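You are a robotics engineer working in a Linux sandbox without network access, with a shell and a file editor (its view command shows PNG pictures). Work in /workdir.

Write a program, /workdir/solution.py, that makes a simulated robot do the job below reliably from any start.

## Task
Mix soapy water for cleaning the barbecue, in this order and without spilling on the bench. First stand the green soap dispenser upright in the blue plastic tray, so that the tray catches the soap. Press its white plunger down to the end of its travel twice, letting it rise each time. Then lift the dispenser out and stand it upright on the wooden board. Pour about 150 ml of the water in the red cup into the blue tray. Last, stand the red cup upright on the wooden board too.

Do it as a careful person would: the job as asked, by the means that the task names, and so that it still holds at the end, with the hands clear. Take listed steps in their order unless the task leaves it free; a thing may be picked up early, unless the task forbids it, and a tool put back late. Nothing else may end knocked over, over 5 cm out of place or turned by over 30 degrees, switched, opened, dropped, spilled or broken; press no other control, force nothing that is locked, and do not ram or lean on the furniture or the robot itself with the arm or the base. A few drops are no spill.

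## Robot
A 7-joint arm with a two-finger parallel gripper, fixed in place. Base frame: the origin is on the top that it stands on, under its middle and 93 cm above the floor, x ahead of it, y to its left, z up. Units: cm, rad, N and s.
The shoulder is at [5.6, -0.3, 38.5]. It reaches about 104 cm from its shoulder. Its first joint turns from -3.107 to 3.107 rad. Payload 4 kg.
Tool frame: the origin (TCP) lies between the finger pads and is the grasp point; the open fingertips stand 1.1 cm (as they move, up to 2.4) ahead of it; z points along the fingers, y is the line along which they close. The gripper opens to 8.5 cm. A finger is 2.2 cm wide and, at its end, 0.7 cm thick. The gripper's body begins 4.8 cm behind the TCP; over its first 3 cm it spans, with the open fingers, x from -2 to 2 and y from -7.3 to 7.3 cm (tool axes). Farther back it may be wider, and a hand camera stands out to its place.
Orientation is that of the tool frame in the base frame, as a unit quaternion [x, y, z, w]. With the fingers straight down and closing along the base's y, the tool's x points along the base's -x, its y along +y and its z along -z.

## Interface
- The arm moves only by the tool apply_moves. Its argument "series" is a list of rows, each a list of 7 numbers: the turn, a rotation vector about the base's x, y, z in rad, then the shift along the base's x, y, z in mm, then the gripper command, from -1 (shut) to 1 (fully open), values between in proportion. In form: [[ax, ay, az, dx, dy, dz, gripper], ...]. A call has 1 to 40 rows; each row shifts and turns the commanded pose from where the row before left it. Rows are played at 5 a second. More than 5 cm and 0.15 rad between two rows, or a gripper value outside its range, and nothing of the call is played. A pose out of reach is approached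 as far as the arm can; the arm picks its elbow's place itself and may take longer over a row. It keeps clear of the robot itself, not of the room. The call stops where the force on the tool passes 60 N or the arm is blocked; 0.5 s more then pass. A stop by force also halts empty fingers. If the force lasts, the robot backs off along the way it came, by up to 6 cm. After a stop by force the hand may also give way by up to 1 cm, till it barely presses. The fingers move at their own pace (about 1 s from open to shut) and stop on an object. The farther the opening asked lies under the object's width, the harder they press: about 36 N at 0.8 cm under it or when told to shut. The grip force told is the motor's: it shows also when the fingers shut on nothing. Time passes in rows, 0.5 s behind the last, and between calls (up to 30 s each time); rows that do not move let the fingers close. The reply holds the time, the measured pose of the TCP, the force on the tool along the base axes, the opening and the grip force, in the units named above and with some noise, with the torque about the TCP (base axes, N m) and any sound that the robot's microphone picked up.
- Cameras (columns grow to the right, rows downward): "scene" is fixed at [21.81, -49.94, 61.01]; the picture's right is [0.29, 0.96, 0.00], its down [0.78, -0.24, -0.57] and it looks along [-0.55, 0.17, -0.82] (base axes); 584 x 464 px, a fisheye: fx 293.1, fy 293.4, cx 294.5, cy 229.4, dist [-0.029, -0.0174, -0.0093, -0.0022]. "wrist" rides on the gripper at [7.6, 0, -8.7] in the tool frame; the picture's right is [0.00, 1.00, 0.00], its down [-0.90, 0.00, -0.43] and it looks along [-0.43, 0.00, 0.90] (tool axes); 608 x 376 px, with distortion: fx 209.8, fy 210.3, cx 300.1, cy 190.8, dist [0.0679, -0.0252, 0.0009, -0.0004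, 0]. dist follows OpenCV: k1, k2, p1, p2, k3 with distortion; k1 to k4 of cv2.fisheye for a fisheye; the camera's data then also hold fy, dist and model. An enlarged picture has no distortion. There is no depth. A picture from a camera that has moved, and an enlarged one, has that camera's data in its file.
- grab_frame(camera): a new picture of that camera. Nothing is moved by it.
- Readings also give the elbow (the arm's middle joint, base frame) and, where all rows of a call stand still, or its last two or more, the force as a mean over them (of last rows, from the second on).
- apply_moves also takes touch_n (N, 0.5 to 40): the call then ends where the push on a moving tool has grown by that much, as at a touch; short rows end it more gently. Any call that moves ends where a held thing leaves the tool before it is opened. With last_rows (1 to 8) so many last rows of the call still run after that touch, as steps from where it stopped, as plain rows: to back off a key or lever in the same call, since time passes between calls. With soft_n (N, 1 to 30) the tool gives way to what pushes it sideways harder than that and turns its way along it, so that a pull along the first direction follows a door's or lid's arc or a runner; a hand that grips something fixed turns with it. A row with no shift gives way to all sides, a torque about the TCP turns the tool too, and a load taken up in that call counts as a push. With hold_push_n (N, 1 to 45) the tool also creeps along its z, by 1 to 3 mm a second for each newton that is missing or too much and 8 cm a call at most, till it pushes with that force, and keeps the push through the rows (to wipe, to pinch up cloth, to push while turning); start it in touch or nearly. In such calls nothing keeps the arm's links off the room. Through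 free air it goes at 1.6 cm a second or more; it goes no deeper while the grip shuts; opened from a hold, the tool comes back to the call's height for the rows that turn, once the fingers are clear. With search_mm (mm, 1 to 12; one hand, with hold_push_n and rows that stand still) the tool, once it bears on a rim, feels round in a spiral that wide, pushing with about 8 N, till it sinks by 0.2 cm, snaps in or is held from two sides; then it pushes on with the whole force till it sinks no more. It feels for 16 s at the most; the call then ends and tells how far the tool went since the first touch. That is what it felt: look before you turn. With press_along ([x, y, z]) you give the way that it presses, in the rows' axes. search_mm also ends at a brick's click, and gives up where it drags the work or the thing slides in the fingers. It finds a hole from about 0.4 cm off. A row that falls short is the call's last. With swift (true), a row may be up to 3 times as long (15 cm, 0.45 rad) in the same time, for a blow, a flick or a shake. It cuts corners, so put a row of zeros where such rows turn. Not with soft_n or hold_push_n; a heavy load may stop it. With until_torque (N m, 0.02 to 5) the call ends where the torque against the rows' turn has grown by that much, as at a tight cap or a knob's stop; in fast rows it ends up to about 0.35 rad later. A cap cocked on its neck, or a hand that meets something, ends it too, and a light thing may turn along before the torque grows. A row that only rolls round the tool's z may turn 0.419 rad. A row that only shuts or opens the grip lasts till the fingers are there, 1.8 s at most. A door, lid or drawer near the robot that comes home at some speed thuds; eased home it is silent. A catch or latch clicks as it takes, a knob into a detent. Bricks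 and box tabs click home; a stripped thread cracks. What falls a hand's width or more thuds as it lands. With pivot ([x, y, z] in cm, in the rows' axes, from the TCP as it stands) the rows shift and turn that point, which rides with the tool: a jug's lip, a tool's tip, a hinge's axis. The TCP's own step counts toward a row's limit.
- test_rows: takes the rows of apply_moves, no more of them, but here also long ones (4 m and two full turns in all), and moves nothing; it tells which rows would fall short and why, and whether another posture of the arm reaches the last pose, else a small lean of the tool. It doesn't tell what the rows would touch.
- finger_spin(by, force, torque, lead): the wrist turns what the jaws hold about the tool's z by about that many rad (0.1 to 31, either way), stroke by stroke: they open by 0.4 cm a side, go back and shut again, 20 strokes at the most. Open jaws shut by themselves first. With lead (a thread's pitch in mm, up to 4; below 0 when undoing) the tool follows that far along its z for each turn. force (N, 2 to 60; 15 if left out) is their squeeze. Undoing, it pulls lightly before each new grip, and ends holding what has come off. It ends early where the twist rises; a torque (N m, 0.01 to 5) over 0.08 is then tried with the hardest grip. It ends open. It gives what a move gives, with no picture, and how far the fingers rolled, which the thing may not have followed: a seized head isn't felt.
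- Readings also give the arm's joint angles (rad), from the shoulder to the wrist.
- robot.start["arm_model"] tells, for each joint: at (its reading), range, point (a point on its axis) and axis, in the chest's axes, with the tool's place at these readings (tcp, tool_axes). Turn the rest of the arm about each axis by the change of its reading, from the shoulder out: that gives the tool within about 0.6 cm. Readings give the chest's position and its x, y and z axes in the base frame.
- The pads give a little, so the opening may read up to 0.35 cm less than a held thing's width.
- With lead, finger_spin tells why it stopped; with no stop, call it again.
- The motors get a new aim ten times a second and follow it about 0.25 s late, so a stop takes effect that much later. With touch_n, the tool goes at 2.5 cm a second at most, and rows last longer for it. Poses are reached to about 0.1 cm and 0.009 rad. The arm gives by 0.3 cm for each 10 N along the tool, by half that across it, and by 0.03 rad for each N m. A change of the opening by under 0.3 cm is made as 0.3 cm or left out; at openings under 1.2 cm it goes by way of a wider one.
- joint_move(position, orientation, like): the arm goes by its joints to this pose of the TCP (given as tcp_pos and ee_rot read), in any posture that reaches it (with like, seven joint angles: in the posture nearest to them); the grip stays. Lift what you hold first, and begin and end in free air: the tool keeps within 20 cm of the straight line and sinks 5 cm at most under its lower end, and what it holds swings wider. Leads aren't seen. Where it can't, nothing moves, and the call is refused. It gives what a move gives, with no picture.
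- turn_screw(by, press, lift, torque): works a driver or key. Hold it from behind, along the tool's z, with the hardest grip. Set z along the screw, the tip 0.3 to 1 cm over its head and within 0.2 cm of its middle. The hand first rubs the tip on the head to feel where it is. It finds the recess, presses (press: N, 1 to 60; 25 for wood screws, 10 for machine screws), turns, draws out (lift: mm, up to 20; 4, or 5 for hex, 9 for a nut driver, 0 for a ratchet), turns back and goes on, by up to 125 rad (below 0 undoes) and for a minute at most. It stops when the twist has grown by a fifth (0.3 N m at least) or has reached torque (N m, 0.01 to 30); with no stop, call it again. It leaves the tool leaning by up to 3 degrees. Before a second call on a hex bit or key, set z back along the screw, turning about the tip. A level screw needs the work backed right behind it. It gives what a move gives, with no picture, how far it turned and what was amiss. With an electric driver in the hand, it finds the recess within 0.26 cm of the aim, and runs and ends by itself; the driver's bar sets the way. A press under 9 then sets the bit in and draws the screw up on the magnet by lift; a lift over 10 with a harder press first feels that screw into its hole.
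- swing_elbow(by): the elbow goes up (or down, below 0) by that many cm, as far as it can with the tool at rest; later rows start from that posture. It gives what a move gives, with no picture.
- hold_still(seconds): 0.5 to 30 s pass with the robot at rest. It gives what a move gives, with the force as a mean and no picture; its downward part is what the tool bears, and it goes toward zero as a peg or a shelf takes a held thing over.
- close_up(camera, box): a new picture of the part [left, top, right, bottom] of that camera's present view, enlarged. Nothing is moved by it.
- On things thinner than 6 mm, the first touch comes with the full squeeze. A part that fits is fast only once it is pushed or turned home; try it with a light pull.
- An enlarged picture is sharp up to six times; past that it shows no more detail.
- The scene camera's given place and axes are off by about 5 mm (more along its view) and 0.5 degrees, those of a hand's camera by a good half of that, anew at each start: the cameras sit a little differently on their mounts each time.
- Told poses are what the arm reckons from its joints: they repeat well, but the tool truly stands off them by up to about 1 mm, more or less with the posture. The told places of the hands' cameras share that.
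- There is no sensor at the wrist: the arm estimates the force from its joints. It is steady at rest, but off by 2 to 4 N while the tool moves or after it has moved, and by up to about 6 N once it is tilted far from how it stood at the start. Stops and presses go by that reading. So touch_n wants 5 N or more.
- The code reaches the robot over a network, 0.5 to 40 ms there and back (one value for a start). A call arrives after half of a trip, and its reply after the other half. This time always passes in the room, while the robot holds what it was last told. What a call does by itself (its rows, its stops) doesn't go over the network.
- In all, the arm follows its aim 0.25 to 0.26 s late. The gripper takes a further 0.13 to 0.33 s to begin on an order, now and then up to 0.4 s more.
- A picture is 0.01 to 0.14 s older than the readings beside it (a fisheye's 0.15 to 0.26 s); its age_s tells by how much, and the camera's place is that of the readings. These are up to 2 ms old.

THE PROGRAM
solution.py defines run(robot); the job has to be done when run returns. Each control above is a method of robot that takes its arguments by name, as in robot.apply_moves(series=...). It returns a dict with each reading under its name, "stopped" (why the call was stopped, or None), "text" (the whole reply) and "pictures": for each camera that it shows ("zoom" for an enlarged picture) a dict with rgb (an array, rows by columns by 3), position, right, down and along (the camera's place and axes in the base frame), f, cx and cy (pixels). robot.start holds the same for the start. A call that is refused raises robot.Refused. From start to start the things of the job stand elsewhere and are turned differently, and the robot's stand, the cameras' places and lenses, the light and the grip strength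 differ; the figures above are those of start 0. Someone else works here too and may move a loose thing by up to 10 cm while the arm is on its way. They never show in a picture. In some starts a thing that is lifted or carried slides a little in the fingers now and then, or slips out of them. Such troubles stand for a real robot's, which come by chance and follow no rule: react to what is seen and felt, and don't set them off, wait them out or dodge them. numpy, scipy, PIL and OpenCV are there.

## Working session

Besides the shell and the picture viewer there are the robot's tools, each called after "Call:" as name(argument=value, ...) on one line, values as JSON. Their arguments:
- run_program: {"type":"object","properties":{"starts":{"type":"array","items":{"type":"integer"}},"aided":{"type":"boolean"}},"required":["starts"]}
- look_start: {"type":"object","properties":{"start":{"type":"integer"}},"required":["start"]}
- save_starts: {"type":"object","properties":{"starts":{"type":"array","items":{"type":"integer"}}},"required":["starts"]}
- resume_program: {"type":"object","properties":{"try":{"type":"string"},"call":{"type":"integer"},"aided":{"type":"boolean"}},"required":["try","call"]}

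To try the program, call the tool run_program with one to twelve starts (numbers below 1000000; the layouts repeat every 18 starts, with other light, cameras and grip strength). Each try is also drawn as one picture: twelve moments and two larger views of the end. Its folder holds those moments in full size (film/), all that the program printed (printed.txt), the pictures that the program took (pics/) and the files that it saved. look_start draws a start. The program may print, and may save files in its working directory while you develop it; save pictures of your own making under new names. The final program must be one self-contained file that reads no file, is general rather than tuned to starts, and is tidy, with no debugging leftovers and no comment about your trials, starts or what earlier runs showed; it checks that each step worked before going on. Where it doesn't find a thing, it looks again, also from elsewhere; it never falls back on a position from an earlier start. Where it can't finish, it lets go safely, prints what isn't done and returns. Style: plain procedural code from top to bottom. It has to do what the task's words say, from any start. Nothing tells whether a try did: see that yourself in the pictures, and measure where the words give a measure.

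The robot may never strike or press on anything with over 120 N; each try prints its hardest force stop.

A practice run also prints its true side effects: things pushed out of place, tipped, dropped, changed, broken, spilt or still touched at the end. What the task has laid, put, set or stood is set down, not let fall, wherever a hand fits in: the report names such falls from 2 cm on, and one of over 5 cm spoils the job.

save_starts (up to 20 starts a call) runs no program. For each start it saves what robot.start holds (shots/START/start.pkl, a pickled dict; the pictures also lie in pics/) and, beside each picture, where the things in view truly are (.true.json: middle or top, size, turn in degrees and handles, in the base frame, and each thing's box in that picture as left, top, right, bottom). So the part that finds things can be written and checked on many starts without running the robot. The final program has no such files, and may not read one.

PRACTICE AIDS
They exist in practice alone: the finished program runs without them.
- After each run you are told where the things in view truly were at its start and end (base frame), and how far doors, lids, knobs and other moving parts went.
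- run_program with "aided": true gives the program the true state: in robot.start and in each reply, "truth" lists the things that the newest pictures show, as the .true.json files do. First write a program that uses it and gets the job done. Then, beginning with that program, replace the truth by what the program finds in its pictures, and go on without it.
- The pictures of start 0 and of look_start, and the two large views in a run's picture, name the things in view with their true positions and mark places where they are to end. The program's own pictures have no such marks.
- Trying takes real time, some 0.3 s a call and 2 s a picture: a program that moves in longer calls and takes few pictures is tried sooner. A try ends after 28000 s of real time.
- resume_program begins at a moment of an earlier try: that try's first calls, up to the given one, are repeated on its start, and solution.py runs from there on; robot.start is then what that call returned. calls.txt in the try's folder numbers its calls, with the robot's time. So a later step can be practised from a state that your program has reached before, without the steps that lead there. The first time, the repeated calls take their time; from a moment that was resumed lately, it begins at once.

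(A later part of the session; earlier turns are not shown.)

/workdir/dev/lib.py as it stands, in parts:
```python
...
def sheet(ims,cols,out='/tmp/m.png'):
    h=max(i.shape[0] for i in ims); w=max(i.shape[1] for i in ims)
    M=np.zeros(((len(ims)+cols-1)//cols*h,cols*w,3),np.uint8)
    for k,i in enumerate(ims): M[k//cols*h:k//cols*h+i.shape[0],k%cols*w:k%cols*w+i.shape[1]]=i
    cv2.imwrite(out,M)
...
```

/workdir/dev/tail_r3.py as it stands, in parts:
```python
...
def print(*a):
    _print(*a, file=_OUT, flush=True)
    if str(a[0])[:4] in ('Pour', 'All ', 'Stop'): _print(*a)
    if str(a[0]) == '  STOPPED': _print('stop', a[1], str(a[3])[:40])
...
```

```bash
cd /workdir && sed -n 420,1010p solution.py
```

```text
            fit = -np.log(light + 0.05) / 2
        view["maps"][name] = fit.astype(np.float32)
    return view["maps"][name]


def sampled(view, image, points):
    """An image's values at the places of a two-dimensional array of points."""
    u, v, _ = project(view, points)
    return cv2.remap(image, u.astype(np.float32), v.astype(np.float32), cv2.INTER_LINEAR, None, cv2.BORDER_REPLICATE)


# ---------------------------------------------------------------- finding things

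def guesses(views, name, centre, reach, foot, count):
    """Likely places of a thing within reach of a centre, from the pictures laid flat at its heights."""
    step = 2.0 if name == "bench" else 1.0
    _, length, width, _ = np.max(SHAPES[name], axis=0)
    margin = np.ceil((np.hypot(length, width) + 3) / step)
    cells = step * np.arange(-margin - reach // step, margin + reach // step + 1)
    x, y = np.meshgrid(centre[0] + cells, centre[1] + cells)
    layers = []
    for height, *slab in (SHAPES[name] if name in CLEAR_HEIGHTS else SHAPES[name][-1:]):
        points = np.stack([x, y, np.full_like(x, foot + height)], -1)
        seen = [in_sight(view, points) for view in views]
        total = sum(sampled(view, likeness(view, name), points) * mask for view, mask in zip(views, seen))
        layers.append(((total / (sum(seen) + 0.3)).astype(np.float32), slab))
    u, v = np.meshgrid(*[step * np.arange(-margin, margin + 1)] * 2)
    turns = np.radians(np.arange(0, 180, TURN_STEPS.get(name, 180)))
    scores = np.zeros((len(turns),) + x.shape, np.float32)
    for i, turn in enumerate(turns):
        for layer, slab in layers:
            distance = outside(u * np.cos(turn) + v * np.sin(turn), v * np.cos(turn) - u * np.sin(turn), *slab)
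            inner, band = ramp(distance, step / 2, -step / 2), ramp(np.abs(distance - 1.5 * step), 1.5 * step, step / 2)
            kernel = inner / inner.sum() - (0.3 if name == "bench" else 0.8) * band / band.sum()
            scores[i] += cv2.filter2D(layer, -1, kernel.astype(np.float32))
    best = np.where(np.hypot(x - centre[0], y - centre[1]) <= reach, scores.max(0), -9)
    places = []
    while len(places) < count and best.max() > -9:
        cell = np.unravel_index(best.argmax(), best.shape)
        places.append(np.array([x[cell], y[cell], foot, turns[scores[:, cell[0], cell[1]].argmax()]]))
        best[np.hypot(x - x[cell], y - y[cell]) < 4] = -9
    return places


def hull_outline(view, body):
    """Points on a convex body's outline as a camera sees it, and the outward directions across the line of sight."""
    rays = body - view["position"]
    middle = (rays / np.linalg.norm(rays, axis=1, keepdims=True)).mean(0)
    plane = np.linalg.svd(middle[None])[2][1:]
    hull = cv2.convexHull((100 * rays @ plane.T / (rays @ middle)[:, None]).astype(np.float32), returnPoints=False)
    ring = rays[np.append(hull, hull[0])]
    ends = np.append(0, np.cumsum(np.linalg.norm(np.cross(ring[1:], ring[:-1]), axis=1)))
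    marks = np.linspace(0, ends[-1], 110, endpoint=False)
    points = np.stack([np.interp(marks, ends, column) for column in ring.T], -1)
    normals = np.cross(points, np.diff(ring, axis=0)[np.searchsorted(ends, marks, "right") - 1])
    normals *= -np.sign(normals @ middle)[:, None] / np.linalg.norm(normals, axis=1, keepdims=True)
    return points + view["position"], normals


def corners(name, place):
    """Points round the slices of a thing."""
    slices = [AROUND * radius + np.sign(AROUND) * [length - radius, width - radius, 0] + height * UP
              for height, length, width, radius in SHAPES[name]]
    return np.vstack(slices) @ spin(UP, place[3]).T + place[:3]


def outline(view, name, place):
    """The part of a thing's outline that shows its own colour."""
    points, normals = hull_outline(view, corners(name, place))
    low, high = CLEAR_HEIGHTS.get(name, (-1, 99))
    clear = (points[:, 2] > place[2] + low) & (points[:, 2] < place[2] + high)
    return points[clear], normals[clear]


def blank_cup(view, place):
    """Keep the cup from being taken for the washing-up bottle, which is as red."""
    points, normals = hull_outline(view, corners("cup", place))
    u, v, inside = project(view, points + 0.7 * normals)
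    if inside.sum() > 2:
        ring = cv2.convexHull(np.column_stack([u, v])[inside].astype(np.int32))
        cv2.fillConvexPoly(likeness(view, "bottle"), ring, 0.0)


def edges_across(view, image, points, normals, step):
    """How sharply an image falls outward at 41 places across each outline point; 1 is a full step."""
    profiles = sampled(view, image, points[:, None] + step * np.arange(-20, 21)[:, None] * normals[:, None])
    taps = np.arange(-7, 8) * np.exp(-np.arange(-7, 8) ** 2 / 12.5)
    return cv2.filter2D(profiles, -1, -(taps / taps[8:].sum())[None], borderType=cv2.BORDER_REPLICATE)


def best_motion(edges, effects):
    """The motion, in steps, that lays an outline on the strongest edges, and their mean strength.

    `effects` tells how far each kind of motion shifts each point outward.
    """
    motions = np.array(combinations(*[np.linspace(-5, 5, 15)] * effects.shape[1]))
    at = np.clip(20 + effects @ motions, 0, 39.99)
    whole, rows = at.astype(int), np.arange(len(edges))[:, None]
    score = (edges[rows, whole] * (1 - at % 1) + edges[rows, whole + 1] * (at % 1)).mean(0)
    best = np.argmax(score - 0.0003 * (motions ** 2).sum(0))
    return motions[:, best], score[best]


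def fitted(view, name, place):
    """A thing's place refined by its outline in one picture, the fit's quality and the share of the outline seen.

    The share is that of the outline's hold on the place, in the direction in which most of it is hidden.
    """
    _, length, width, _ = np.max(SHAPES[name], axis=0)
    quality, share = 0.0, 0.0
    for step in (0.3, 0.15, 0.06):
        points, normals = outline(view, name, place)
        seen = in_sight(view, points + 0.5 * normals) & in_sight(view, points - 0.5 * normals)
        if seen.sum() < 0.2 * len(seen) + 3:
            return place, 0.0, 0.0
        effects = normals[:, :2]
        if length != width:
            effects = np.column_stack([effects, (np.cross(UP, points - place[:3]) * normals).sum(1) / length])
        edges = edges_across(view, likeness(view, name), points[seen], normals[seen], step)
        motion, score = best_motion(edges, effects[seen])
        place = place + step * np.array([*motion[:2], 0, motion[2:].sum() / length])
        if step == 0.15:
            quality, share = score, np.linalg.svd(np.linalg.qr(effects)[0][seen])[1][-1] ** 2
    return place, quality, share


def located(views, name, centre, reach, foot, allowed):
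    """The allowed place of a thing near a centre that the pictures agree on best, and its quality."""
    best, best_quality, count = None, 0.0, 4 + len(views) // 2
    for guess in list(filter(allowed, guesses(views, name, centre, reach, foot, 40)))[:count]:
        places, qualities, shares = map(np.array, zip(*[fitted(view, name, guess) for view in views]))
        nearness = np.array([30 / np.linalg.norm(view["position"] - guess[:3]) for view in views])
        quality = (qualities * shares * nearness).sum() / ((shares * nearness).sum() + 0.03)
        if quality > best_quality:
            weights = (np.maximum(qualities, 0) * shares) ** 2 * nearness ** 3 + 1e-9
            best, best_quality = weights @ places / weights.sum(), quality
    return best, best_quality


def held_foot(view, name, foot, axes):
    """The foot of a held thing by where a picture shows its rim or shoulder, and the fit's quality."""
    qualities = []
    for step in (0.3, 0.12, 0.03):
        points, normals = hull_outline(view, foot + corners(name, np.zeros(4)) @ axes.T)
        upper = ((points - foot) @ axes[:, 2] > 8.9) & project(view, points + 0.3 * normals)[2]
        if upper.sum() < 10:
            return foot, 0.0
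        edges = edges_across(view, likeness(view, name), points[upper], normals[upper], step)
        motion, quality = best_motion(edges, normals[upper])
        foot = foot + step * motion
        qualities.append(quality)
    return foot, np.mean(qualities)


def foot_by_plunger(view, foot, axes):
    """The foot of the held dispenser by how large its plunger looks from right above, and the fit's quality."""
    x, y, slide = combinations(np.linspace(-0.7, 0.7, 15), np.linspace(-0.7, 0.7, 15), np.arange(-1, 4, 0.15))
    middles = foot + np.column_stack([x, y, PLUNGER_TOP - 0.5 - slide])[:, None] @ axes.T
    ring = PLUNGER_RADIUS * AROUND[::2] @ axes.T
    inner, outer = (sampled(view, likeness(view, "white"), middles + s * ring) for s in (0.92, 1.08))
    score = (inner - outer).mean(1)
    return foot - slide[score.argmax()] * axes[:, 2], score.max()


def spout_turn(views, place):
    """The direction of the dispenser's spout, and by how much it stands out from all others."""
    turns = np.radians(np.arange(0, 360, 2.0))
    line = place[:3] + SPOUT_HEIGHT * UP + np.linspace(2.5, SPOUT_LENGTH - 0.5, 14)[:, None] * level(turns)[:, None]
    score, total = 0.0, 0.05
    for view in views:
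        own = fitted(view, "dispenser", place)
        points = line + own[0][:3] - place[:3]
        aside = np.cross(points - view["position"], level(turns)[:, None])
        aside *= 1.0 / np.linalg.norm(aside, axis=-1, keepdims=True)
        left, middle, right = (sampled(view, likeness(view, "white"), points + s * aside) for s in (-1, 0, 1))
        sight = view["position"] - place[:3] - SPOUT_HEIGHT * UP
        weight = own[1] * max(sight[2], 0) * 30 / (sight @ sight)
        ridge = middle - np.maximum(left, right) + 0.3 * (middle - (left + right) / 2) + 0.2 * middle
        score, total = score + weight * (ridge * in_sight(view, points)).mean(1), total + weight
    best = np.argmax(score)
    others = np.abs(wrapped(turns - turns[best])) > 0.35
    return turns[best], (score[best] - score[others].max()) / total


def camera_shift(view):
    """How far the hand camera sits from its told place, in the tool frame, by where it shows the open fingertips."""
    shift = np.zeros(3)
    for step in (0.12, 0.08, 0.05, 0.02):
        pads = [np.transpose(combinations(*PAD)) * [1, side, 1] - shift for side in (-1, 1)]
        outlines = [hull_outline(view, view["tcp"] + pad @ view["tool"].T) for pad in pads]
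        points, normals = map(np.vstack, zip(*outlines))
        x, _, z = ((points - view["tcp"]) @ view["tool"] + shift).T
        free = z > np.where(x > 0, 0.0, -1.5)
        edges = edges_across(view, likeness(view, "dark"), points[free], normals[free], step)
        shift = shift + step * best_motion(edges, -normals[free] @ view["tool"])[0]
    return shift


def as_view(job, shot, on_hand):
    """A picture with what is needed to read it: the arm's place and the parts of the robot that hide things."""
    centres, radii = arm_balls(job, job["q"])
    posts = np.array([(x, y, z, radius - 1) for x, y, _, _, _, radius, top in STAND[1:3] for z in np.arange(9, top, 3)])
    centres, radii = np.vstack([centres, posts[:, :3]]), np.append(radii, posts[:, 3])
    view = dict(shot)
    view.update(maps={}, tcp=job["tcp"], tool=job["tool"])
    if on_hand:
        view["position"] = view["position"] + view["tool"] @ job["camera_shift"]
    apart = np.linalg.norm(centres - view["position"], axis=1) > radii + 1
    view["balls"] = centres[apart], radii[apart]
    return view


# ---------------------------------------------------------------- moving

def noted(job, reply):
    job.update(q=np.array(reply["joint angles"]), tcp=np.array(reply["tcp_pos"]), width=reply["width"],
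               tool=Rotation.from_quat(reply["ee_rot"]).as_matrix(), force=np.array(reply["wrist_force"]))
    return reply


def slipped_out(job):
    return job["held"] is not None and job["width"] < LEAST_WIDTH[job["held"]["name"]]


def play(job, tcp, tool, **options):
    """Move through poses, one a row.  Returns why the arm stopped, or None."""
    turns = Rotation.from_matrix([job["tool"], *np.broadcast_to(tool, (len(tcp), 3, 3))])
    shifts = 10 * np.diff(np.vstack([job["tcp"], tcp]), axis=0)
    rows = np.column_stack([(turns[1:] * turns[:-1].inv()).as_rotvec(), shifts, np.full(len(tcp), job["grip"])])
    for first in range(0, len(rows), 40):
        stopped = noted(job, job["robot"].apply_moves(series=rows[first:first + 40].tolist(), **options))["stopped"]
        if stopped:
            return stopped
    return None


def glide(job, tcp, tool, step=2.0, **options):
    """Move straight to a pose, by `step` cm a row at most."""
    turn = Rotation.from_matrix(tool @ job["tool"].T).as_rotvec()
    rows = int(max(np.linalg.norm(tcp - job["tcp"]) / step, np.linalg.norm(turn) / 0.08)) + 1
    shares = np.arange(1, rows + 1)[:, None] / rows
    tools = Rotation.from_rotvec(shares * turn).as_matrix() @ job["tool"]
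    return play(job, job["tcp"] + shares * (tcp - job["tcp"]), tools, **options)


def squeeze(name):
    """The gripper command that holds a thing firmly."""
    return 2 * (LEAST_WIDTH[name] - 0.3) / 8.5 - 1


def set_grip(job, command):
    job["grip"] = command
    noted(job, job["robot"].apply_moves(series=[[0, 0, 0, 0, 0, 0, command]] * 4))


def wait(job, seconds):
    noted(job, job["robot"].hold_still(seconds=seconds))


def run_path(job, path):
    """Follow a joint-space path in short joint moves.  Returns whether the arm kept to it."""
    _, _, tcp, tool = chain(job["arm"], path)
    most_turn, most_shift = (0.3, 9.0) if job["held"] else (0.45, np.inf)
    for i, q in enumerate(path[1:], 1):
        if (i + 1 < len(path) and np.abs(path[i + 1] - job["q"]).max() < most_turn
                and np.linalg.norm(tcp[i + 1] - job["tcp"]) < most_shift):
            continue
        turn = Rotation.from_matrix(tool[i]).as_quat().tolist()
        try:
            reply = noted(job, job["robot"].joint_move(position=tcp[i].tolist(), orientation=turn, like=q.tolist()))
        except job["robot"].Refused:
            return False
        if reply["stopped"] or np.abs(job["q"] - q).max() > 0.35 or slipped_out(job):
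            return False
    return True


def travel(job, ways):
    """Go to the first pose of the cheapest way that has a clear path.  Returns that way, or None."""
    cost, first = ways["cost"], ways["q"]
    for _ in range(10):
        if not len(cost) or slipped_out(job):
            break
        near = np.argsort(cost + (0.6 if job["held"] else 0.3) * np.linalg.norm(first - job["q"], axis=1))[:150]
        _, faults, direct = judged_paths(job, first[near], np.zeros((3, 8)))
        rating, found = cost[near] + direct - faults + np.minimum(faults, 1.5 + 0.01 * faults), []
        while len(found) < 4 and not any(fault < 1.0 for _, fault, _, _ in found):
            best = near[rating.argmin()]
            path, fault = route(job, first[best])
            found.append((ways["cost"][best] + fault, fault, best, path))
            penalty = 1.5 * ramp(np.abs(first - first[best]).max(1), 1.5, 0.2)
            cost, rating = cost + penalty, rating + penalty[near]
        _, fault, best, path = min(found, key=lambda option: option[0])
        if fault < BLOCKED and run_path(job, path):
            return {key: values[best] for key, values in ways.items()}
    return None


def arm_line(arm, q):
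    """Points along the arm, from the shoulder by the elbow and the wrist to the TCP."""
    points, _, tcp, _ = chain(arm, q)
    shares = ramp(np.abs(np.linspace(0, 3, 49)[:, None] - np.arange(4)), 1, 0)
    return shares @ np.append(points[..., 1::2, :], tcp[..., None, :], -2)


def duck(job):
    """If the arm stands close to the nets, take it clear of them through the room right below it, which is free."""
    now = arm_line(job["arm"], job["q"])
    if bench_axes(job, now)[2].min() > 5:
        return
    mean, spread = job["q"], 0.3
    for _ in range(8):
        goals = job["dice"].normal(mean, spread, (300, 7))
        paths = job["q"] + np.linspace(0, 1, 13)[:, None] * (goals[:, None] - job["q"])
        lines = arm_line(job["arm"], paths)
        intrusion = np.maximum(5 - bench_axes(job, lines)[2], 0)
        offsets = np.maximum(lines[intrusion > 0][:, None] - now, [-np.inf, -np.inf, 0])
        intrusion[intrusion > 0] = np.minimum(intrusion[intrusion > 0], np.linalg.norm(offsets, axis=-1).min(1))
        cost = 3 * intrusion.max((1, 2)) + crowding(job, goals).sum(-1) + 5 * ramp(lines[:, -1, -1, 2], 32, 22)
        order = np.argsort(cost + awkwardness(goals) + np.linalg.norm(goals - job["q"], axis=1))
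        mean, spread = goals[order[:20]].mean(0), 0.4 * spread + 0.6 * goals[order[:20]].std(0)
    run_path(job, paths[order[0]])


# ---------------------------------------------------------------- looking

def picture(job, camera="wrist"):
    return as_view(job, job["robot"].grab_frame(camera=camera)["pictures"][camera], camera == "wrist")


def on_free_bench(job, name, place):
    """Whether a place lies on the bench and is not that of another standing thing."""
    others = [other for key, other in job["things"].items() if key in ("cup", "bottle", "dispenser") and key != name]
    clear = name in ("tray", "board") or all(np.linalg.norm(other[:2] - place[:2]) > 5.5 for other in others)
    return clear and outside(*local(job["things"]["bench"], place[:3])[:2], 85, 25.5, 0) < 0


def support_at(job, place):
    """What a thing at this place stands on."""
    for name in ("tray", "board"):
        if outside(*local(job["things"][name], place[:3])[:2], *SHAPES[name][0][1:]) < 0:
            return name
    return "bench"


def found_near(job, view, name, old):
    """A thing's place in one picture, at or near an old place; the fit's quality and the share of the outline seen."""
    place, quality, share = fitted(view, name, old)
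    if quality < SEEN[name] + 0.15:
        other, other_quality = located([view], name, old, 13, old[2], lambda p: on_free_bench(job, name, p))
        if other_quality > max(quality + 0.08, SEEN[name] + 0.05):
            return fitted(view, name, other)
    return place, quality, share


def update_things(job, view, wanted):
    """Note what one picture shows of the wanted thing, and of others that have clearly been moved.

    Returns how far the wanted thing is from its last known place, or None if it is not seen.
    """
    shift = None
    for name in SEEN:
        old = job["things"].get(name)
        if old is None or np.linalg.norm(view["position"] - old[:3]) > 90:
            continue
        place, quality, share = found_near(job, view, name, old)
        if name in GRIP_WIDTH and place[2] != SUPPORTS[support_at(job, place)][0]:
            place = np.array([*place[:2], SUPPORTS[support_at(job, place)][0], place[3]])
            place, quality, share = fitted(view, name, place)
        moved = np.linalg.norm(place[:2] - old[:2])
        if name == wanted and quality >= SEEN[name] and share > 0.2:
            job["things"][name], shift = place, moved
        elif moved > 3 and quality >= 0.55 and share > 0.5:
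            job["things"][name] = place
        if name == "dispenser":
            job["things"][name][3] = old[3]
        if name == "cup":
            blank_cup(view, job["things"][name])
    return shift


def look_at_load(job):
    """Note how far the held thing has slid in the fingers.  Returns the height of its foot."""
    held, job["view"] = job["held"], picture(job)
    foot, axes = job["tcp"] + job["tool"] @ held["foot"], job["tool"] @ held["axes"]
    fits = [held_foot(job["view"], held["name"], foot - slide * axes[:, 2], axes) for slide in (0.0, 2.2)]
    if held["name"] == "dispenser" and steepness(held["dip"]):  # the plunger may hide the shoulder
        fits.append(foot_by_plunger(job["view"], foot, axes))
    foot, _ = max(fits + [(foot, 0.28)], key=lambda fit: fit[1])
    held["foot"] = (foot - job["tcp"]) @ job["tool"]
    return foot[2]


def settled_look(job, name):
    """Look until a thing is seen at rest.  Returns how far it is from where it was thought to be, or None."""
    before = job["things"][name].copy()
    for _ in range(6):
        job["view"] = picture(job)
        moved = update_things(job, job["view"], name)
        if moved is None:
            return None
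        if moved < 0.5:
            return np.linalg.norm(job["things"][name][:2] - before[:2])
        wait(job, 0.6)
    return None


def go_and_see(job, target, distances, avoid=()):
    """Take the hand camera to a place from which it sees a point, away from the given camera places."""
    heading, dip, distance = combinations(HEADINGS, np.radians([35, 50, 65, 80]), distances)
    tool = facing(heading, dip)
    sight = tool @ (CAMERA_ALONG - 0.22 * CAMERA_DOWN)
    camera = target - distance[:, None] * sight
    line = target + np.linspace(0.1, 1, 10)[:, None, None] * (camera - target)
    extra = 1.5 * ramp(-sight[:, 2], 0.95, 0.5) + 0.02 * distance
    for x, y, _, length, width, radius, height in STAND:
        hidden = (outside(line[..., 0] - x, line[..., 1] - y, length, width, radius) < 1) & (line[..., 2] < height)
        extra = extra + 3 * hidden.any(0)
    for place in avoid:
        extra = extra + 3 * ramp(np.linalg.norm(camera - place, axis=1), 25, 8)
    return travel(job, stances(job, (camera - tool @ CAMERA)[:, None], tool[:, None], extra)) is not None


def glimpse(job, name, later):
    """On the way to later poses, stop where the camera sees a thing past the load, and look at it."""
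    look_at_load(job)
    place, view = job["things"][name], job["view"]
    height, length, width, _ = SHAPES[name][-1]
    rim = place[:3] + height * UP + np.clip(1.4 * AROUND, -1, 1) * [length, width, 0] @ spin(UP, place[3]).T
    heading, bearing, distance = combinations(HEADINGS, [-1.1, -0.75, 0.75, 1.1], [19.0, 26.0, 34.0])
    tcp = place[:3] + 14.0 * UP - distance[:, None] * level(heading + bearing)
    tool = facing(heading, job["held"]["dip"])
    share = in_sight(view, view["tcp"] + (rim - tcp[:, None]) @ tool @ view["tool"].T).mean(1)
    extra = unsafe_to_carry(job, tcp) + 0.02 * distance + 2 * ramp(share, 0.8, 0.5) + 10 * ramp(share, 0.5, 0.2)
    for _ in range(3):
        if travel(job, chained(stances(job, tcp[:, None], tool[:, None], extra), later)) is None:
            return False
        if settled_look(job, name) is not None:
            return True
        extra = extra + 3 * ramp(np.linalg.norm(tcp - job["tcp"], axis=1), 15, 5)
    return False


def scene_shift(job, name, view):
    """How far the scene camera shows the tray or the board from where it showed it last, or None if it can't tell."""
    before = job["scene"].get(name)
    place, quality, share = found_near(job, view, name, job["things"][name] if before is None else before)
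    if quality < SEEN[name] + 0.08 or share < 0.2:
        return None
    job["scene"][name] = place
    if before is None:
        return None
    shift = np.linalg.norm(place[:2] - before[:2])
    if shift > 3:
        job["things"][name] = place.copy()
    return shift


def survey(job, views):
    """Look along the bench with the hand camera, from above whatever stands on it, and find the things."""
    things = job["things"]
    things["bench"] = things["unknown"] = guesses(views, "bench", np.zeros(2), 76, 0.0, 1)[0]
    duck(job)
    along, across, _ = local(things["bench"], job["arm"]["point"][0])
    first, last = np.clip([along - 90, along + 90], -66, 66)
    stops = [(s, -0.7 * across * ramp(abs(s - along), 30, 15), 0)
             for s in np.linspace(first, last, int(np.ceil((last - first) / 33)) + 1)]
    hand_at = local(things["bench"], job["tcp"])[0]
    if abs(hand_at - stops[-1][0]) < abs(hand_at - stops[0][0]):
        stops.reverse()
    for repeat in range(2):
        for stop in stops[::-1] if repeat else stops:
            target = things["bench"][:3] + spin(UP, things["bench"][3]) @ stop
            if go_and_see(job, target, [48.0, 56.0], [view["position"] for view in views[2:]] if repeat else []):
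                views.append(picture(job))
                things["bench"] = things["unknown"] = guesses(views, "bench", things["bench"], 30, 0.0, 1)[0]
        find_things(job, views)
        missing = [name for name in ("tray", "board", "dispenser", "cup") if name not in things]
        if not missing:
            del things["unknown"]
            job["camera_shift"] = np.median([camera_shift(view) for view in views[1:]], axis=0)
            for name in ("tray", "board"):
                scene_shift(job, name, views[0])
            return
    raise RuntimeError("did not find the " + " and the ".join(missing))


def find_things(job, views):
    """Note the places of all things that the pictures show on the bench."""
    things = job["things"]
    for name in SEEN:
        things.pop(name, None)
    for name in SEEN:
        place, quality = located(views, name, things["bench"], 84, 0.0, lambda p: on_free_bench(job, name, p))
        if quality >= SEEN[name]:
            things[name] = place
            for view in views if name == "cup" else []:
                blank_cup(view, place)
    if "dispenser" in things:
        things["dispenser"][3], _ = spout_turn(views, things["dispenser"])


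def inspect(job, name):
    """Go and look at a thing, from elsewhere if it is not seen.  Returns whether it is seen standing.

    For the dispenser, the direction of its spout is read too.
    """
    tried, views = [], []
    for _ in range(4):
        target = job["things"][name][:3] + 0.7 * SHAPES[name][-1][0] * UP
        if not go_and_see(job, target, [34.0, 42.0], tried):
            break
        tried.append(job["tcp"] + job["tool"] @ CAMERA)
        moved = settled_look(job, name)
        if moved is None:
            continue
        if name != "dispenser":
            return True
        views = [job["view"]] + (views if moved < 1.5 else [])
        job["things"][name][3], clarity = spout_turn(views, job["things"][name])
        if clarity > 0.3:
            return True
    return False


# ---------------------------------------------------------------- ways to take and to set down

def steepness(dip):
    """From 0 to 1 for the steep grips that are kept for cramped places; they lie up to 1 cm higher on the thing."""
    return ramp(np.asarray(dip), 0.67, 0.8)


def grip_track(name, foot, heading, dip, support, held=None):
    """Poses from the stand-off in to the grip on a standing thing, and from there straight up."""
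    tool = facing(heading, dip)
    height = GRIP_HEIGHT[name] + steepness(dip)[..., None]
    grip = foot - tool @ held["foot"] if held else foot + height * UP - GRIP_SHORT * level(heading)
    back, up = np.array([[1, 0.6, 0.3, 0, 0], [0, 0, 0, 0, 1]])[..., None]
    tool = tool[..., None, :, :]
    return grip[..., None, :] - STAND_OFF * back * tool[..., 2] + SUPPORTS[support][1] * up * UP, tool


def spout_cost(turn, dip):
    """Cost of how near the hand comes to the plunger and the spout, turned that far from the hand's heading."""
    tcp, tool = grip_track("dispenser", np.zeros(3), -turn, dip, "bench")
    hand = tcp[:, 3, None] + HAND[:, :3] @ tool[:, 0].swapaxes(-1, -2)
    top = np.array(LOADS["dispenser"])[6:]
    gap = (np.linalg.norm(hand[:, :, None] - top[:, :3], axis=-1) - HAND[:, 3:] - top[:, 3]).min((1, 2))
    # Over the fingers or the hand, the spout would catch if the dispenser slipped.
    catching = np.interp(np.abs(wrapped(turn)), [1.0, 1.5, 2.1], [0.0, 1.0, 7.0])
    return 1.5 * ramp(gap, 2.5, 0) ** 2 + BLOCKED * (gap < 0) + catching + 2.5 * steepness(dip)


def taking_ways(job, name):
    """Ways to grip a standing thing from the side, preferably not from where it was just missed.

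    A grip is told by its dip and by the thing's turn in the hand.
    """
    place = job["things"][name]
    dip, heading = combinations(GRIP_DIPS[name], HEADINGS)
    turn = place[3] - heading
    extra = spout_cost(turn, dip) if name == "dispenser" else 0 * dip
    tcp, tool = grip_track(name, place[:3], heading, dip, support_at(job, place))
    for stand_off in job["misses"]:
        extra = extra + 1.5 * ramp(np.linalg.norm(tcp[:, 0] - stand_off, axis=1), 8, 2)
    return stances(job, tcp, tool, extra, name, dip=dip, turn=turn, heading=heading)


def tray_ways(job, name, dips, turns):
    """Ways to stand the dispenser in the tray, its spout over the tray's longer part, for each grip."""
    tray = job["things"]["tray"]
    dip, turn, axis, askew = combinations(np.unique(dips), np.unique(turns), tray[3] + np.array([0, np.pi]),
                                          np.radians([-40, -28, -14, 0, 14, 28, 40]))
    foot = tray[:3] - 3.2 * level(axis) - 1.2 * np.sin(askew)[:, None] * level(axis + np.pi / 2)
    foot = foot + SUPPORTS["tray"][0] * UP
    tcp, tool = grip_track(name, foot, axis + askew - turn, dip, "tray", job["held"])
    return stances(job, tcp[:, ::-1], tool, 4 * askew ** 2, name, dip=dip, turn=turn, foot=foot)


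def board_ways(job, name, dips, turns=None):
    """Ways to stand a thing well within the board, where it lies on the bench, and apart from the other thing."""
    things = job["things"]
    dip, x, y, heading = combinations(np.unique(dips), [-11.0, -5.5, 0.0, 5.5, 11.0], [-5.5, 0.0, 5.5],
                                      HEADINGS[::1 if np.size(dips) == 1 else 2])
    foot = things["board"][:3] + np.column_stack([x, y, 0 * x + SUPPORTS["board"][0]]) @ spin(UP, things["board"][3]).T
    edge = outside(*local(things["bench"], foot)[:, :2].T, *SHAPES["bench"][0][1:])
    extra = 0.3 * (x / 11) ** 2 + 0.4 * (y / 5.5) ** 2 + 2 * ramp(edge, -9, -3) + BLOCKED * (edge > -3)
    if name == "cup" and "dispenser" in things:
        room = outside(*(local(things["dispenser"], foot)[:, :2] - [2, 0]).T, 6, 4, 4)
        extra = extra + ramp(room, 12, 6) + BLOCKED * (room < 6)
    elif name == "dispenser" and job["held"]:
```

```bash
cd /workdir && sed -n 1010,1488p solution.py
```

```text
    elif name == "dispenser" and job["held"]:
        extra = extra + hindrance(job, foot, heading + job["held"]["turn"])
    tcp, tool = grip_track(name, foot, heading, dip, "board", job["held"])
    return stances(job, tcp[:, ::-1], tool, extra, name, dip=dip, foot=foot)


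def bench_ways(job):
    """Ways to stand the held thing on a free part of the bench."""
    things, held = job["things"], job["held"]
    x, y, heading = combinations(np.arange(-75, 76, 6.0), [-14.0, -7.0, 0.0, 7.0, 14.0], HEADINGS[::3])
    foot = things["bench"][:3] + np.column_stack([x, y, 0 * x]) @ spin(UP, things["bench"][3]).T
    extra = 0.03 * np.linalg.norm(foot - job["tcp"], axis=1)
    extra += BLOCKED * (outside(foot[:, 0] - STAND[0][0], foot[:, 1] - STAND[0][1], *STAND[0][3:6]) < 6)
    for name in set(things) - {"bench"}:
        extra += BLOCKED * (outside(*local(things[name], foot)[:, :2].T, *BLOCKS[name][0][1:4]) < 6)
    tcp, tool = grip_track(held["name"], foot, heading, held["dip"] + 0 * x, "bench", held)
    return stances(job, tcp[:, ::-1], tool, extra, held["name"], foot=foot)


def hindrance(job, foot, turn):
    """The cost of standing the cup on the board later, with the dispenser at each of these places."""
    cup = sorted_ways(board_ways(dict(job, held=None), "cup", GRIP_DIPS["cup"][:2]), 1500)
    cost = 0.0
    for point in (foot, foot + 0.7 * SPOUT_LENGTH * level(turn)):
        for back in (0, 8, 16, 24):
            room = cdist(point[:, :2], (cup["tcp"][:, 1] - back * cup["tool"][:, 1, :, 2])[:, :2])
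            cost = np.maximum(cost, ramp(room, 18, 13) + 10 * ramp(room, 13, 8))
    return (cup["cost"] + cost).min(1, initial=BLOCKED / 2)


# ---------------------------------------------------------------- taking and setting down

def let_go(job, distance=STAND_OFF):
    """Open the fingers, note where the held thing is left and draw back from it."""
    held, job["held"] = job["held"], None
    if held:
        heading = np.arctan2(job["tool"][1, 2], job["tool"][0, 2])
        place = np.append(job["tcp"] + job["tool"] @ held["foot"], heading + held["turn"])
        place[2] = SUPPORTS[support_at(job, place)][0]
        job["things"][held["name"]] = place
    set_grip(job, OPEN)
    glide(job, job["tcp"] - distance * job["tool"][:, 2], job["tool"], 1.5)


def close_in(job, name, way):
    """From the stand-off, look at a thing, close in on it and grip it.  Returns whether it is in the fingers."""
    for step in (1, 3):
        moved = settled_look(job, name)
        if moved is None or moved > 1.8:
            return False
        tcp, tool = grip_track(name, job["things"][name][:3], way["heading"], way["dip"], "bench")
        if glide(job, tcp[step], tool[0], 0.5, touch_n=6):
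            return False
    set_grip(job, squeeze(name))
    return abs(job["width"] - GRIP_WIDTH[name]) < 0.6


def lift(job, height, way):
    """Lift the held thing's foot to a height.  Returns whether it is seen there.

    At the end of its reach the arm has to draw the thing nearer before it can lift it.
    """
    held, tool = job["held"], way["tool"][0]
    nearer = 3 * max(shoulder_torque(job["arm"], job["q"], held["name"]) - MOST_TORQUE, 0)
    top = height - (tool @ held["foot"])[2]
    for _ in range(4):
        if nearer:
            glide(job, job["tcp"] + UP - nearer * level(way["heading"]), tool, 0.6)
        if not slipped_out(job):
            glide(job, np.append(job["tcp"][:2], top), tool, 1.0)
        if slipped_out(job) or job["tcp"][2] > top - 0.8:
            break
        nearer = 2.0
    return not slipped_out(job) and look_at_load(job) > height - 1.5


def take(job, name, next_ways):
    """Pick a thing up, with a grip that suits the ways that come next.  Returns whether it is held."""
    if not inspect(job, name):
        survey(job, [picture(job, "scene"), picture(job)])
        return False
    ways = taking_ways(job, name)
    way = travel(job, chained(ways, next_ways(job, name, ways["dip"], ways["turn"])))
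    if way is None:
        raise RuntimeError(f"found no way to the {name}")
    if not close_in(job, name, way):
        job["misses"].append(way["tcp"][0])
        let_go(job, (job["tcp"] - way["tcp"][0]) @ job["tool"][:, 2])
        return False
    job["misses"].clear()
    place = job["things"].pop(name)
    job["held"] = {"name": name, "dip": way["dip"], "turn": way["turn"], "axes": job["tool"].T @ spin(UP, place[3]),
                   "foot": (place[:3] - job["tcp"]) @ job["tool"], "upright": True}
    height = place[2] + SUPPORTS[support_at(job, place)][1]
    if lift(job, height, way):
        return True
    lower(job, np.append((job["tcp"] + job["tool"] @ job["held"]["foot"])[:2], place[2]), way["tool"][0])
    let_go(job)
    return False


def lower(job, foot, tool):
    """Lower the held thing till it stands with its foot at a place.  Returns whether it does."""
    if slipped_out(job):
        return False
    look_at_load(job)
    tcp = foot - tool @ job["held"]["foot"]
    glide(job, np.append(tcp[:2], job["tcp"][2]), tool, 0.5)
    if job["tcp"][2] > tcp[2] + 2.5:
        glide(job, tcp + 2.0 * UP, tool, 0.5, touch_n=8)
    # The force reading drifts while the arm moves, so a touch counts once the thing is low enough or goes no lower.
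    for _ in range(6):
        before = job["tcp"][2]
        if slipped_out(job) or not glide(job, tcp - 2.0 * UP, tool, 0.25, touch_n=6) or slipped_out(job):
            return False
        if job["tcp"][2] < tcp[2] + 0.1:
            return True
        if before - job["tcp"][2] < 0.3:
            return look_at_load(job) < foot[2] + 1.2
    return False


def carry(job, support, next_ways):
    """Carry the held thing to the start of a way at a support, looking whether the support is still in its place.

    Returns that way, or None if the thing has slipped out of the fingers.
    """
    held = job["held"]
    shift = scene_shift(job, support, picture(job, "scene"))
    for _ in range(4):
        ways = next_ways(job, held["name"], held["dip"], held["turn"])
        if (shift is None or shift > 1.2) and glimpse(job, support, ways):
            look_at_load(job)
            ways = next_ways(job, held["name"], held["dip"], held["turn"])
        way = travel(job, ways)
        if slipped_out(job):
            let_go(job, 8.0)
            return None
        if way is None:
            break
        shift = scene_shift(job, support, picture(job, "scene"))
        if shift is None or shift < 2.0:
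            return way
    raise RuntimeError(f"could not bring the {held['name']} to the {support}")


def stands_on(job, name, support):
    """Whether a thing is seen upright and well within its support; in the tray, with its spout over it too."""
    if not inspect(job, name):
        return False
    if update_things(job, job["view"], support) is None and not inspect(job, support):
        raise RuntimeError(f"did not see the {support}")
    place, under = job["things"][name], job["things"][support]
    margins = [(place[:3], 3.0)] + [(place[:3] + SPOUT_LENGTH * level(place[3]), 0.7)] * (support == "tray")
    return all(outside(*local(under, point)[:2], *SHAPES[support][0][1:]) < -margin for point, margin in margins)


def put_down(job):
    """Stand a held thing on a free part of the bench, or failing that right below, and let go of it."""
    if job["held"] and not slipped_out(job):
        way = travel(job, bench_ways(job))
        if way is None or not lower(job, way["foot"], way["tool"][1]):
            glide(job, job["tcp"] * [1, 1, 0] + 5 * UP, job["tool"], 0.4, touch_n=8)
    if job["held"]:
        let_go(job)


def stand(job, name, support):
    """See to it that a thing stands on the board or in the tray.  If it twice won't go down, it is gripped anew."""
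    next_ways, balks = tray_ways if support == "tray" else board_ways, 0
    for attempt in range(8):
        if attempt and name == "dispenser" and not job["held"]:
            set_upright(job)
        way = carry(job, support, next_ways) if job["held"] or take(job, name, next_ways) else None
        if way is None:
            continue
        if lower(job, way["foot"], way["tool"][1]):
            let_go(job)
            if stands_on(job, name, support):
                return
        elif slipped_out(job):
            let_go(job)
        else:
            tool = way["tool"][0]
            glide(job, way["foot"] + SUPPORTS[support][1] * UP - tool @ job["held"]["foot"], tool, 1.0)
            job["scene"].pop(support, None)
            balks += 1
            if balks % 2 == 0:
                put_down(job)
    raise RuntimeError(f"could not stand the {name} on the {support}")


# ---------------------------------------------------------------- pumping

def press_track(job, heading, dip, heights):
    """Poses that hold the lower edge of the shut fingertips at heights over the middle of the plunger."""
    tool = facing(heading, dip)[..., None, :, :]
    top = job["things"]["dispenser"][:3] + PLUNGER_TOP * UP
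    return top + np.outer(heights, UP) - tool @ FINGERTIP, tool


def stroke(job, way):
    """Press the plunger till it sinks no more, then let it rise.  Returns whether it went its whole travel."""
    (above, top, pressed), (tool,) = press_track(job, way["heading"], way["dip"], [3.0, 0.0, -PLUNGER_TRAVEL])
    glide(job, above, tool, 1.0)
    wait(job, 0.5)
    rest, at_end = job["force"][2], False
    if not glide(job, pressed, tool, 0.3):
        for _ in range(14):
            before = job["tcp"][2]
            noted(job, job["robot"].apply_moves(series=[[0, 0, 0, 0, 0, dz, job["grip"]] for dz in (-2, 0, 0)]))
            push, depth = job["force"][2] - rest, top[2] - job["tcp"][2]
            at_end = push > 16 and before - job["tcp"][2] < 0.06 and abs(depth - PLUNGER_TRAVEL) < 0.6
            if at_end or push > 30 or depth > PLUNGER_TRAVEL + 0.8:
                break
    glide(job, above, tool, 0.5)
    wait(job, 2.0)
    return at_end


def pump(job):
    """Press the plunger down to the end of its travel twice."""
    heading, dip = combinations(HEADINGS, np.radians([55.0, 70.0, 85.0]))
    strokes, extra = 0, ramp(dip, 1.5, 0.9)
    for _ in range(6):
        tcp, tool = press_track(job, heading, dip, [12.0, 6.0, 0.0, -2.0])
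        way = travel(job, stances(job, tcp, tool, extra, "dispenser", heading=heading, dip=dip))
        if way is None:
            break
        # If another try is needed, it is made with the camera elsewhere.
        extra = extra + 2 * ramp(np.linalg.norm((tool[:, 0] - way["tool"][0]) @ CAMERA, axis=1), 9, 3)
        moved = settled_look(job, "dispenser")
        if moved is None or moved > 1.8:
            if not stands_on(job, "dispenser", "tray"):
                stand(job, "dispenser", "tray")
            continue
        set_grip(job, SHUT)
        while strokes < 2 and stroke(job, way):
            strokes += 1
        glide(job, way["tcp"][0], way["tool"][0])
        set_grip(job, OPEN)
        if strokes == 2:
            return
    raise RuntimeError(f"pressed the plunger {strokes} of 2 times")


# ---------------------------------------------------------------- a toppled dispenser

def axes_about(axis):
    """A thing's axes with its z along the given axis and its x as far down as can be."""
    down = axis[2] * axis - UP + 1e-6 * np.roll(axis, 1)
    down /= np.linalg.norm(down)
    return np.column_stack([down, np.cross(axis, down), axis])


def toppled_fit(views, middle, axis, steps, turn_too=True):
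    """The dispenser's middle and axis, refined by its outline in several pictures, and the fit's quality."""
    body = corners("dispenser", np.zeros(4)) - BALANCE * UP
    for step, turning in zip(*combinations(steps, range(1 + turn_too))):
        axes, edges, effects = axes_about(axis), [], []
        for view in views:
            points, normals = hull_outline(view, middle + body @ axes.T)
            edges.append(edges_across(view, likeness(view, "dispenser"), points, normals, step)
                         * in_sight(view, points)[:, None])
            effects.append(np.cross(points - middle, normals) @ axes[:, :2] / BALANCE if turning else normals)
        motion, quality = best_motion(np.vstack(edges), np.vstack(effects))
        if turning:
            axis = Rotation.from_rotvec(axes[:, :2] @ motion * step / BALANCE).apply(axis)
        else:
            middle = middle + step * motion
    return middle, axis, quality


def toppled_pose(views, near):
    """The middle and the axis of the dispenser, however it lies near a place, and the fit's quality."""
    x, y, z = combinations(near[0] + np.arange(-25, 26), near[1] + np.arange(-25, 26), np.arange(3.5, 10))
    points = np.stack([x, y, z], -1)[None]
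    green = sum(sampled(view, cv2.GaussianBlur(likeness(view, "dispenser"), (0, 0), 9), points) for view in views)
    heading, rise = combinations(HEADINGS[::3], [0.0, 0.55, 1.1, 1.55])
    fits = [toppled_fit(views, points[0, green.argmax()] + 0.8 * axis, axis, [0.3])
            for axis in np.cos(rise)[:, None] * level(heading) + np.sin(rise)[:, None] * UP]
    fits = [toppled_fit(views, *fit[:2], [0.2, 0.15, 0.1, 0.1]) for fit in sorted(fits, key=lambda fit: -fit[2])[:8]]
    white = [np.mean([sampled(view, likeness(view, "white"), (middle + (SPOUT_HEIGHT - BALANCE) * axis)[None, None])
                      for view in views]) for middle, axis, _ in fits]
    return fits[np.argmax([fit[2] + 0.15 * head for fit, head in zip(fits, white)])]


def righting_ways(job, middle, axis):
    """Ways to grip the toppled dispenser at its middle, with the hand camera toward its head, and to lift it."""
    dip, roll = combinations(GRIP_DIPS["dispenser"][:4], HEADINGS)
    tool = (axes_about(axis) @ facing(roll, dip))[:, None]
    back, up = np.array([[1, 0.5, 0, 0], [0, 0, 0, 12]])[..., None]
    tcp = middle - STAND_OFF * back * tool[..., 2] + up * UP
    if support_at(job, middle) == "tray":
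        job = dict(job, things={name: place for name, place in job["things"].items() if name != "tray"})
    return stances(job, tcp, tool, 4 * np.abs(tool[:, 0, 2, 1]) + 3 * np.abs(dip - 0.45), "dispenser", dip=dip)


def right_it(job, middle, axis):
    """Take the toppled dispenser, swing it upright and stand it on the bench."""
    way = travel(job, righting_ways(job, middle, axis))
    if way is None:
        raise RuntimeError("found no way to the toppled dispenser")
    middle, axis, _ = toppled_fit([picture(job)], middle, axis, [0.15, 0.06], turn_too=False)
    tool = way["tool"][0]
    if not glide(job, middle - STAND_OFF * tool[:, 2], tool, 0.5) and not glide(job, middle, tool, 0.5, touch_n=8):
        set_grip(job, squeeze("dispenser"))
    if abs(job["width"] - GRIP_WIDTH["dispenser"]) > 0.5:
        let_go(job)
        return
    axes = facing(0.0, way["dip"]).T
    job["held"] = {"name": "dispenser", "dip": way["dip"], "turn": 0.0, "axes": axes, "foot": -BALANCE * axes[:, 2],
                   "upright": False}
    del job["things"]["dispenser"]
    glide(job, way["tcp"][-1], tool, 1.0)
    put_down(job)


def set_upright(job):
    """Look from several sides at the dispenser, which may have fallen, and see to it that it stands."""
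    for _ in range(4):
        near, views = job["things"]["dispenser"][:3], []
        for _ in range(3):
            if go_and_see(job, near + 4 * UP, [38.0, 46.0], [view["position"] for view in views]):
                views.append(picture(job))
        middle, axis, quality = toppled_pose(views, near) if len(views) > 1 else (near, UP, 0.0)
        if quality < 0.3:
            survey(job, [picture(job, "scene"), picture(job)])
            continue
        for name in ("tray", "board"):
            update_things(job, views[-1], name)
        foot = SUPPORTS[support_at(job, middle)][0]
        job["things"]["dispenser"] = np.array([*middle[:2], foot, job["things"]["dispenser"][3]])
        place, quality = located(views, "dispenser", middle, 4, foot, lambda place: True)
        if axis[2] > 0.98 or (quality > 0.55 and spout_turn(views, place)[1] > 0.4):
            return
        right_it(job, middle, axis)
    raise RuntimeError("could not set the toppled dispenser upright")


# ---------------------------------------------------------------- pouring

def water_kept(lip, tilt):
    """The ml in the cup under a level plane that meets its wall at a height, for tilts of the cup."""
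    z = np.linspace(*CUP_INSIDE[0], 400)
    radius = np.interp(z, *CUP_INSIDE)
    chord = (np.interp(lip, *CUP_INSIDE) - (lip - z) / np.tan(np.maximum(tilt, 1e-6))[..., None]) / radius
    angle = 2 * np.arccos(np.clip(chord, -1, 1))
    return (radius ** 2 * (angle - np.sin(angle)) / 2).mean(-1) * (z[-1] - z[0])


def seen_level(view, foot, axes):
    """The height at which the grey water meets the cup's red wall, and how clear that edge is."""
    heights = np.arange(0.6, 9.5, 0.04)
    ring = (np.interp(heights, *CUP_INSIDE) - 0.06)[:, None, None] * AROUND
    edge = ring + (heights[:, None] - ring @ axes[2] / axes[2, 2])[..., None] * UP
    eye = (view["position"] - foot) @ axes
    at_mouth = eye + (edge - eye) * (CUP_HEIGHT - eye[2]) / (edge[..., 2:] - eye[2])
    seen = np.linalg.norm(at_mouth[..., :2], axis=-1) < CUP_MOUTH - 0.3
    inner, outer = (sampled(view, likeness(view, "water"), foot + (edge + s * AROUND) @ axes.T) for s in (-0.08, 0.08))
    score = ((inner - outer) * seen).sum(1) / (seen.sum(1) + 3)
    return heights[score.argmax()], score.max()


def cup_reading(view, rim, axes):
    """How well a cup with these axes fits the picture, the water's height in it, that edge's clarity and the axes."""
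    foot, quality = held_foot(view, "cup", rim - CUP_HEIGHT * axes[:, 2], axes)
    return quality, *seen_level(view, foot, axes), axes


def water_in_cup(job, way):
    """The ml of water that the hand camera sees in the held cup, or None, and the cup's lean the way it will tip."""
    ahead, left = level(way["heading"]), level(way["heading"] + np.pi / 2)
    for _ in range(3):
        wait(job, 1.5)
        if slipped_out(job):
            break
        look_at_load(job)
        axes = job["tool"] @ job["held"]["axes"]
        rim = job["tcp"] + job["tool"] @ job["held"]["foot"] + CUP_HEIGHT * axes[:, 2]
        u, v, _ = project(job["view"], rim - axes[:, 2])
        box = np.clip([u - 130, v - 110, u + 130, v + 110], 0, 2 * job["view"]["rgb"].shape[1::-1]).astype(int)
        view = as_view(job, job["robot"].close_up(camera="wrist", box=box.tolist())["pictures"]["zoom"], True)
        for hinge, degrees in ((left, range(-14, 19, 2)), (ahead, range(-5, 6)), (left, range(-3, 4))):
            readings = [cup_reading(view, rim, spin(hinge, lean) @ axes) for lean in np.radians(degrees)]
            quality, height, clarity, axes = max(readings, key=lambda reading: 3 * reading[0] + reading[2])
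        if quality > 0.5 and clarity > 0.08:
            lean = np.arcsin(axes[:, 2] @ level(way["heading"] + way["side"]))
            # A lean of a degree or two is within the noise of the fit.
            return float(water_kept(height, 0.0)), lean * ramp(abs(lean), 0.04, 0.08)
    return None, 0.0


def pour_track(job, heading, side, dip, rim, tilts):
    """Poses that tip the cup about its lip, low over the middle of the tray.

    It tips toward `side` of the hand's heading; `rim` is the middle of its mouth in the tool frame.
    """
    upright, way = facing(-side, dip), heading + side
    tool = spin(UP, way)[..., None, :, :] @ spin([0, 1, 0], tilts) @ upright[..., None, :, :]
    lip = rim + CUP_MOUTH * upright[..., 0, :]
    over = job["things"]["tray"][:3] - 1.5 * level(way)[..., None, :] + np.outer(8 + CUP_HEIGHT * np.cos(tilts), UP)
    return over - (tool @ lip[..., None, :, None])[..., 0], tool


def pouring_ways(job, name, dips, turns=None):
    """Ways to pour into the tray and to go on to the board, for each dip of the grip."""
    dip, heading, side = combinations(np.unique(dips), HEADINGS, np.radians([-90, -45, 0, 45, 90]))
    rim = np.array([GRIP_SHORT, 0, CUP_HEIGHT - GRIP_HEIGHT[name]]) @ facing(0.0, dip)
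    tcp, tool = pour_track(job, heading, side, dip, rim, np.linspace(0, MOST_TILT, 8))
    crosswise = np.abs(np.sin(heading + side - job["things"]["tray"][3]))
    ways = stances(job, tcp, tool, 0.4 * crosswise, name, dip=dip, heading=heading, side=side)
    return chained(ways, board_ways(job, name, dips))


def tip(job, way, tilt):
    """Tip the cup over the tray, let the water run till it stops, and right the cup again.  Returns whether it did."""
    held = job["held"]
    rim = held["foot"] + CUP_HEIGHT * held["axes"][:, 2]
    tcp, tool = pour_track(job, way["heading"], way["side"], held["dip"], rim, np.linspace(0, tilt, 36))
    tipped = not glide(job, tcp[0], tool[0]) and not play(job, tcp[1:], tool[1:])
    if tipped:
        wait(job, 3.0)
    back = np.linalg.norm(tool - job["tool"], axis=(1, 2)).argmin()
    play(job, tcp[:back + 1:2][::-1], tool[:back + 1:2][::-1])
    return tipped


def pour(job):
    """Pour from the cup into the tray, measuring by the water's level before and after."""
    tilts, full, poured = np.linspace(MOST_TILT, 0, 150), None, False
    for _ in range(6):
        way = carry(job, "tray", pouring_ways) if job["held"] or take(job, "cup", pouring_ways) else None
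        left, lean = water_in_cup(job, way) if way else (None, 0.0)
        full, surplus = full or left, OVER_THE_LIP
        for _ in range(4):
            if left is None or full - left > POUR_ML - 12:
                break
            tilt = np.interp(full - POUR_ML - surplus, water_kept(CUP_HEIGHT, tilts), tilts) - lean
            poured = tip(job, way, tilt) or poured
            earlier, (left, lean) = lean, water_in_cup(job, way)
            if left is not None:
                surplus = min(left - water_kept(CUP_HEIGHT, tilt + min(lean, earlier)), surplus + 10)
        if left is not None and full - left > POUR_ML - 12:
            print(f"Poured about {full - left:.0f} of {full:.0f} ml.")
            return
        if poured:
            print("Poured by the cup's tilt; the level afterwards did not confirm the amount.")
            return
    raise RuntimeError("could not measure out the water")


# ---------------------------------------------------------------- the job

def run(robot):
    job = {"robot": robot, "arm": arm_model(robot.start), "things": {}, "scene": {}, "held": None, "grip": OPEN,
           "misses": [], "camera_shift": np.zeros(3), "dice": np.random.default_rng(0)}
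    noted(job, robot.start)
    pictures = robot.start["pictures"]
    to_do = ["stand the dispenser in the tray", "press its plunger twice", "stand the dispenser on the board",
             "pour the water into the tray", "stand the cup on the board"]
    try:
        survey(job, [as_view(job, pictures["scene"], False), as_view(job, pictures["wrist"], True)])
        stand(job, "dispenser", "tray")
        to_do.pop(0)
        pump(job)
        to_do.pop(0)
        stand(job, "dispenser", "board")
        to_do.pop(0)
        pour(job)
        to_do.pop(0)
        stand(job, "cup", "board")
        to_do = ["leave the dispenser standing on the board"]
        if not stands_on(job, "dispenser", "board"):
            stand(job, "dispenser", "board")
        print("All steps are done.")
    except (RuntimeError, robot.Refused) as trouble:
        put_down(job)
        print(f"Stopped: {trouble}. Not done: {'; '.join(to_do)}.")
```

```bash
cd /workdir && python - <<'EOF'
import cv2,numpy as np
d='runs/046_start1073/'
fs=['pics/039_wrist.png','pics/044_wrist.png','pics/059_wrist.png','pics/077_wrist.png']
ims=[cv2.resize(cv2.imread(d+f),(608,376)) for f in fs]
a=[cv2.imread(d+'film/'+f) for f in('02_64s.png','03_87s.png')]
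print(a[0].shape)
h,w=a[0].shape[:2]
a=[cv2.resize(x[int(h*.5):,int(w*.62):],(608,376)) for x in a]
ims+=a
cv2.imwrite('dev/sheet.png',np.vstack([np.hstack(ims[i:i+2]) for i in range(0,6,2)]))
EOF
```

```text
(400, 640, 3)
```

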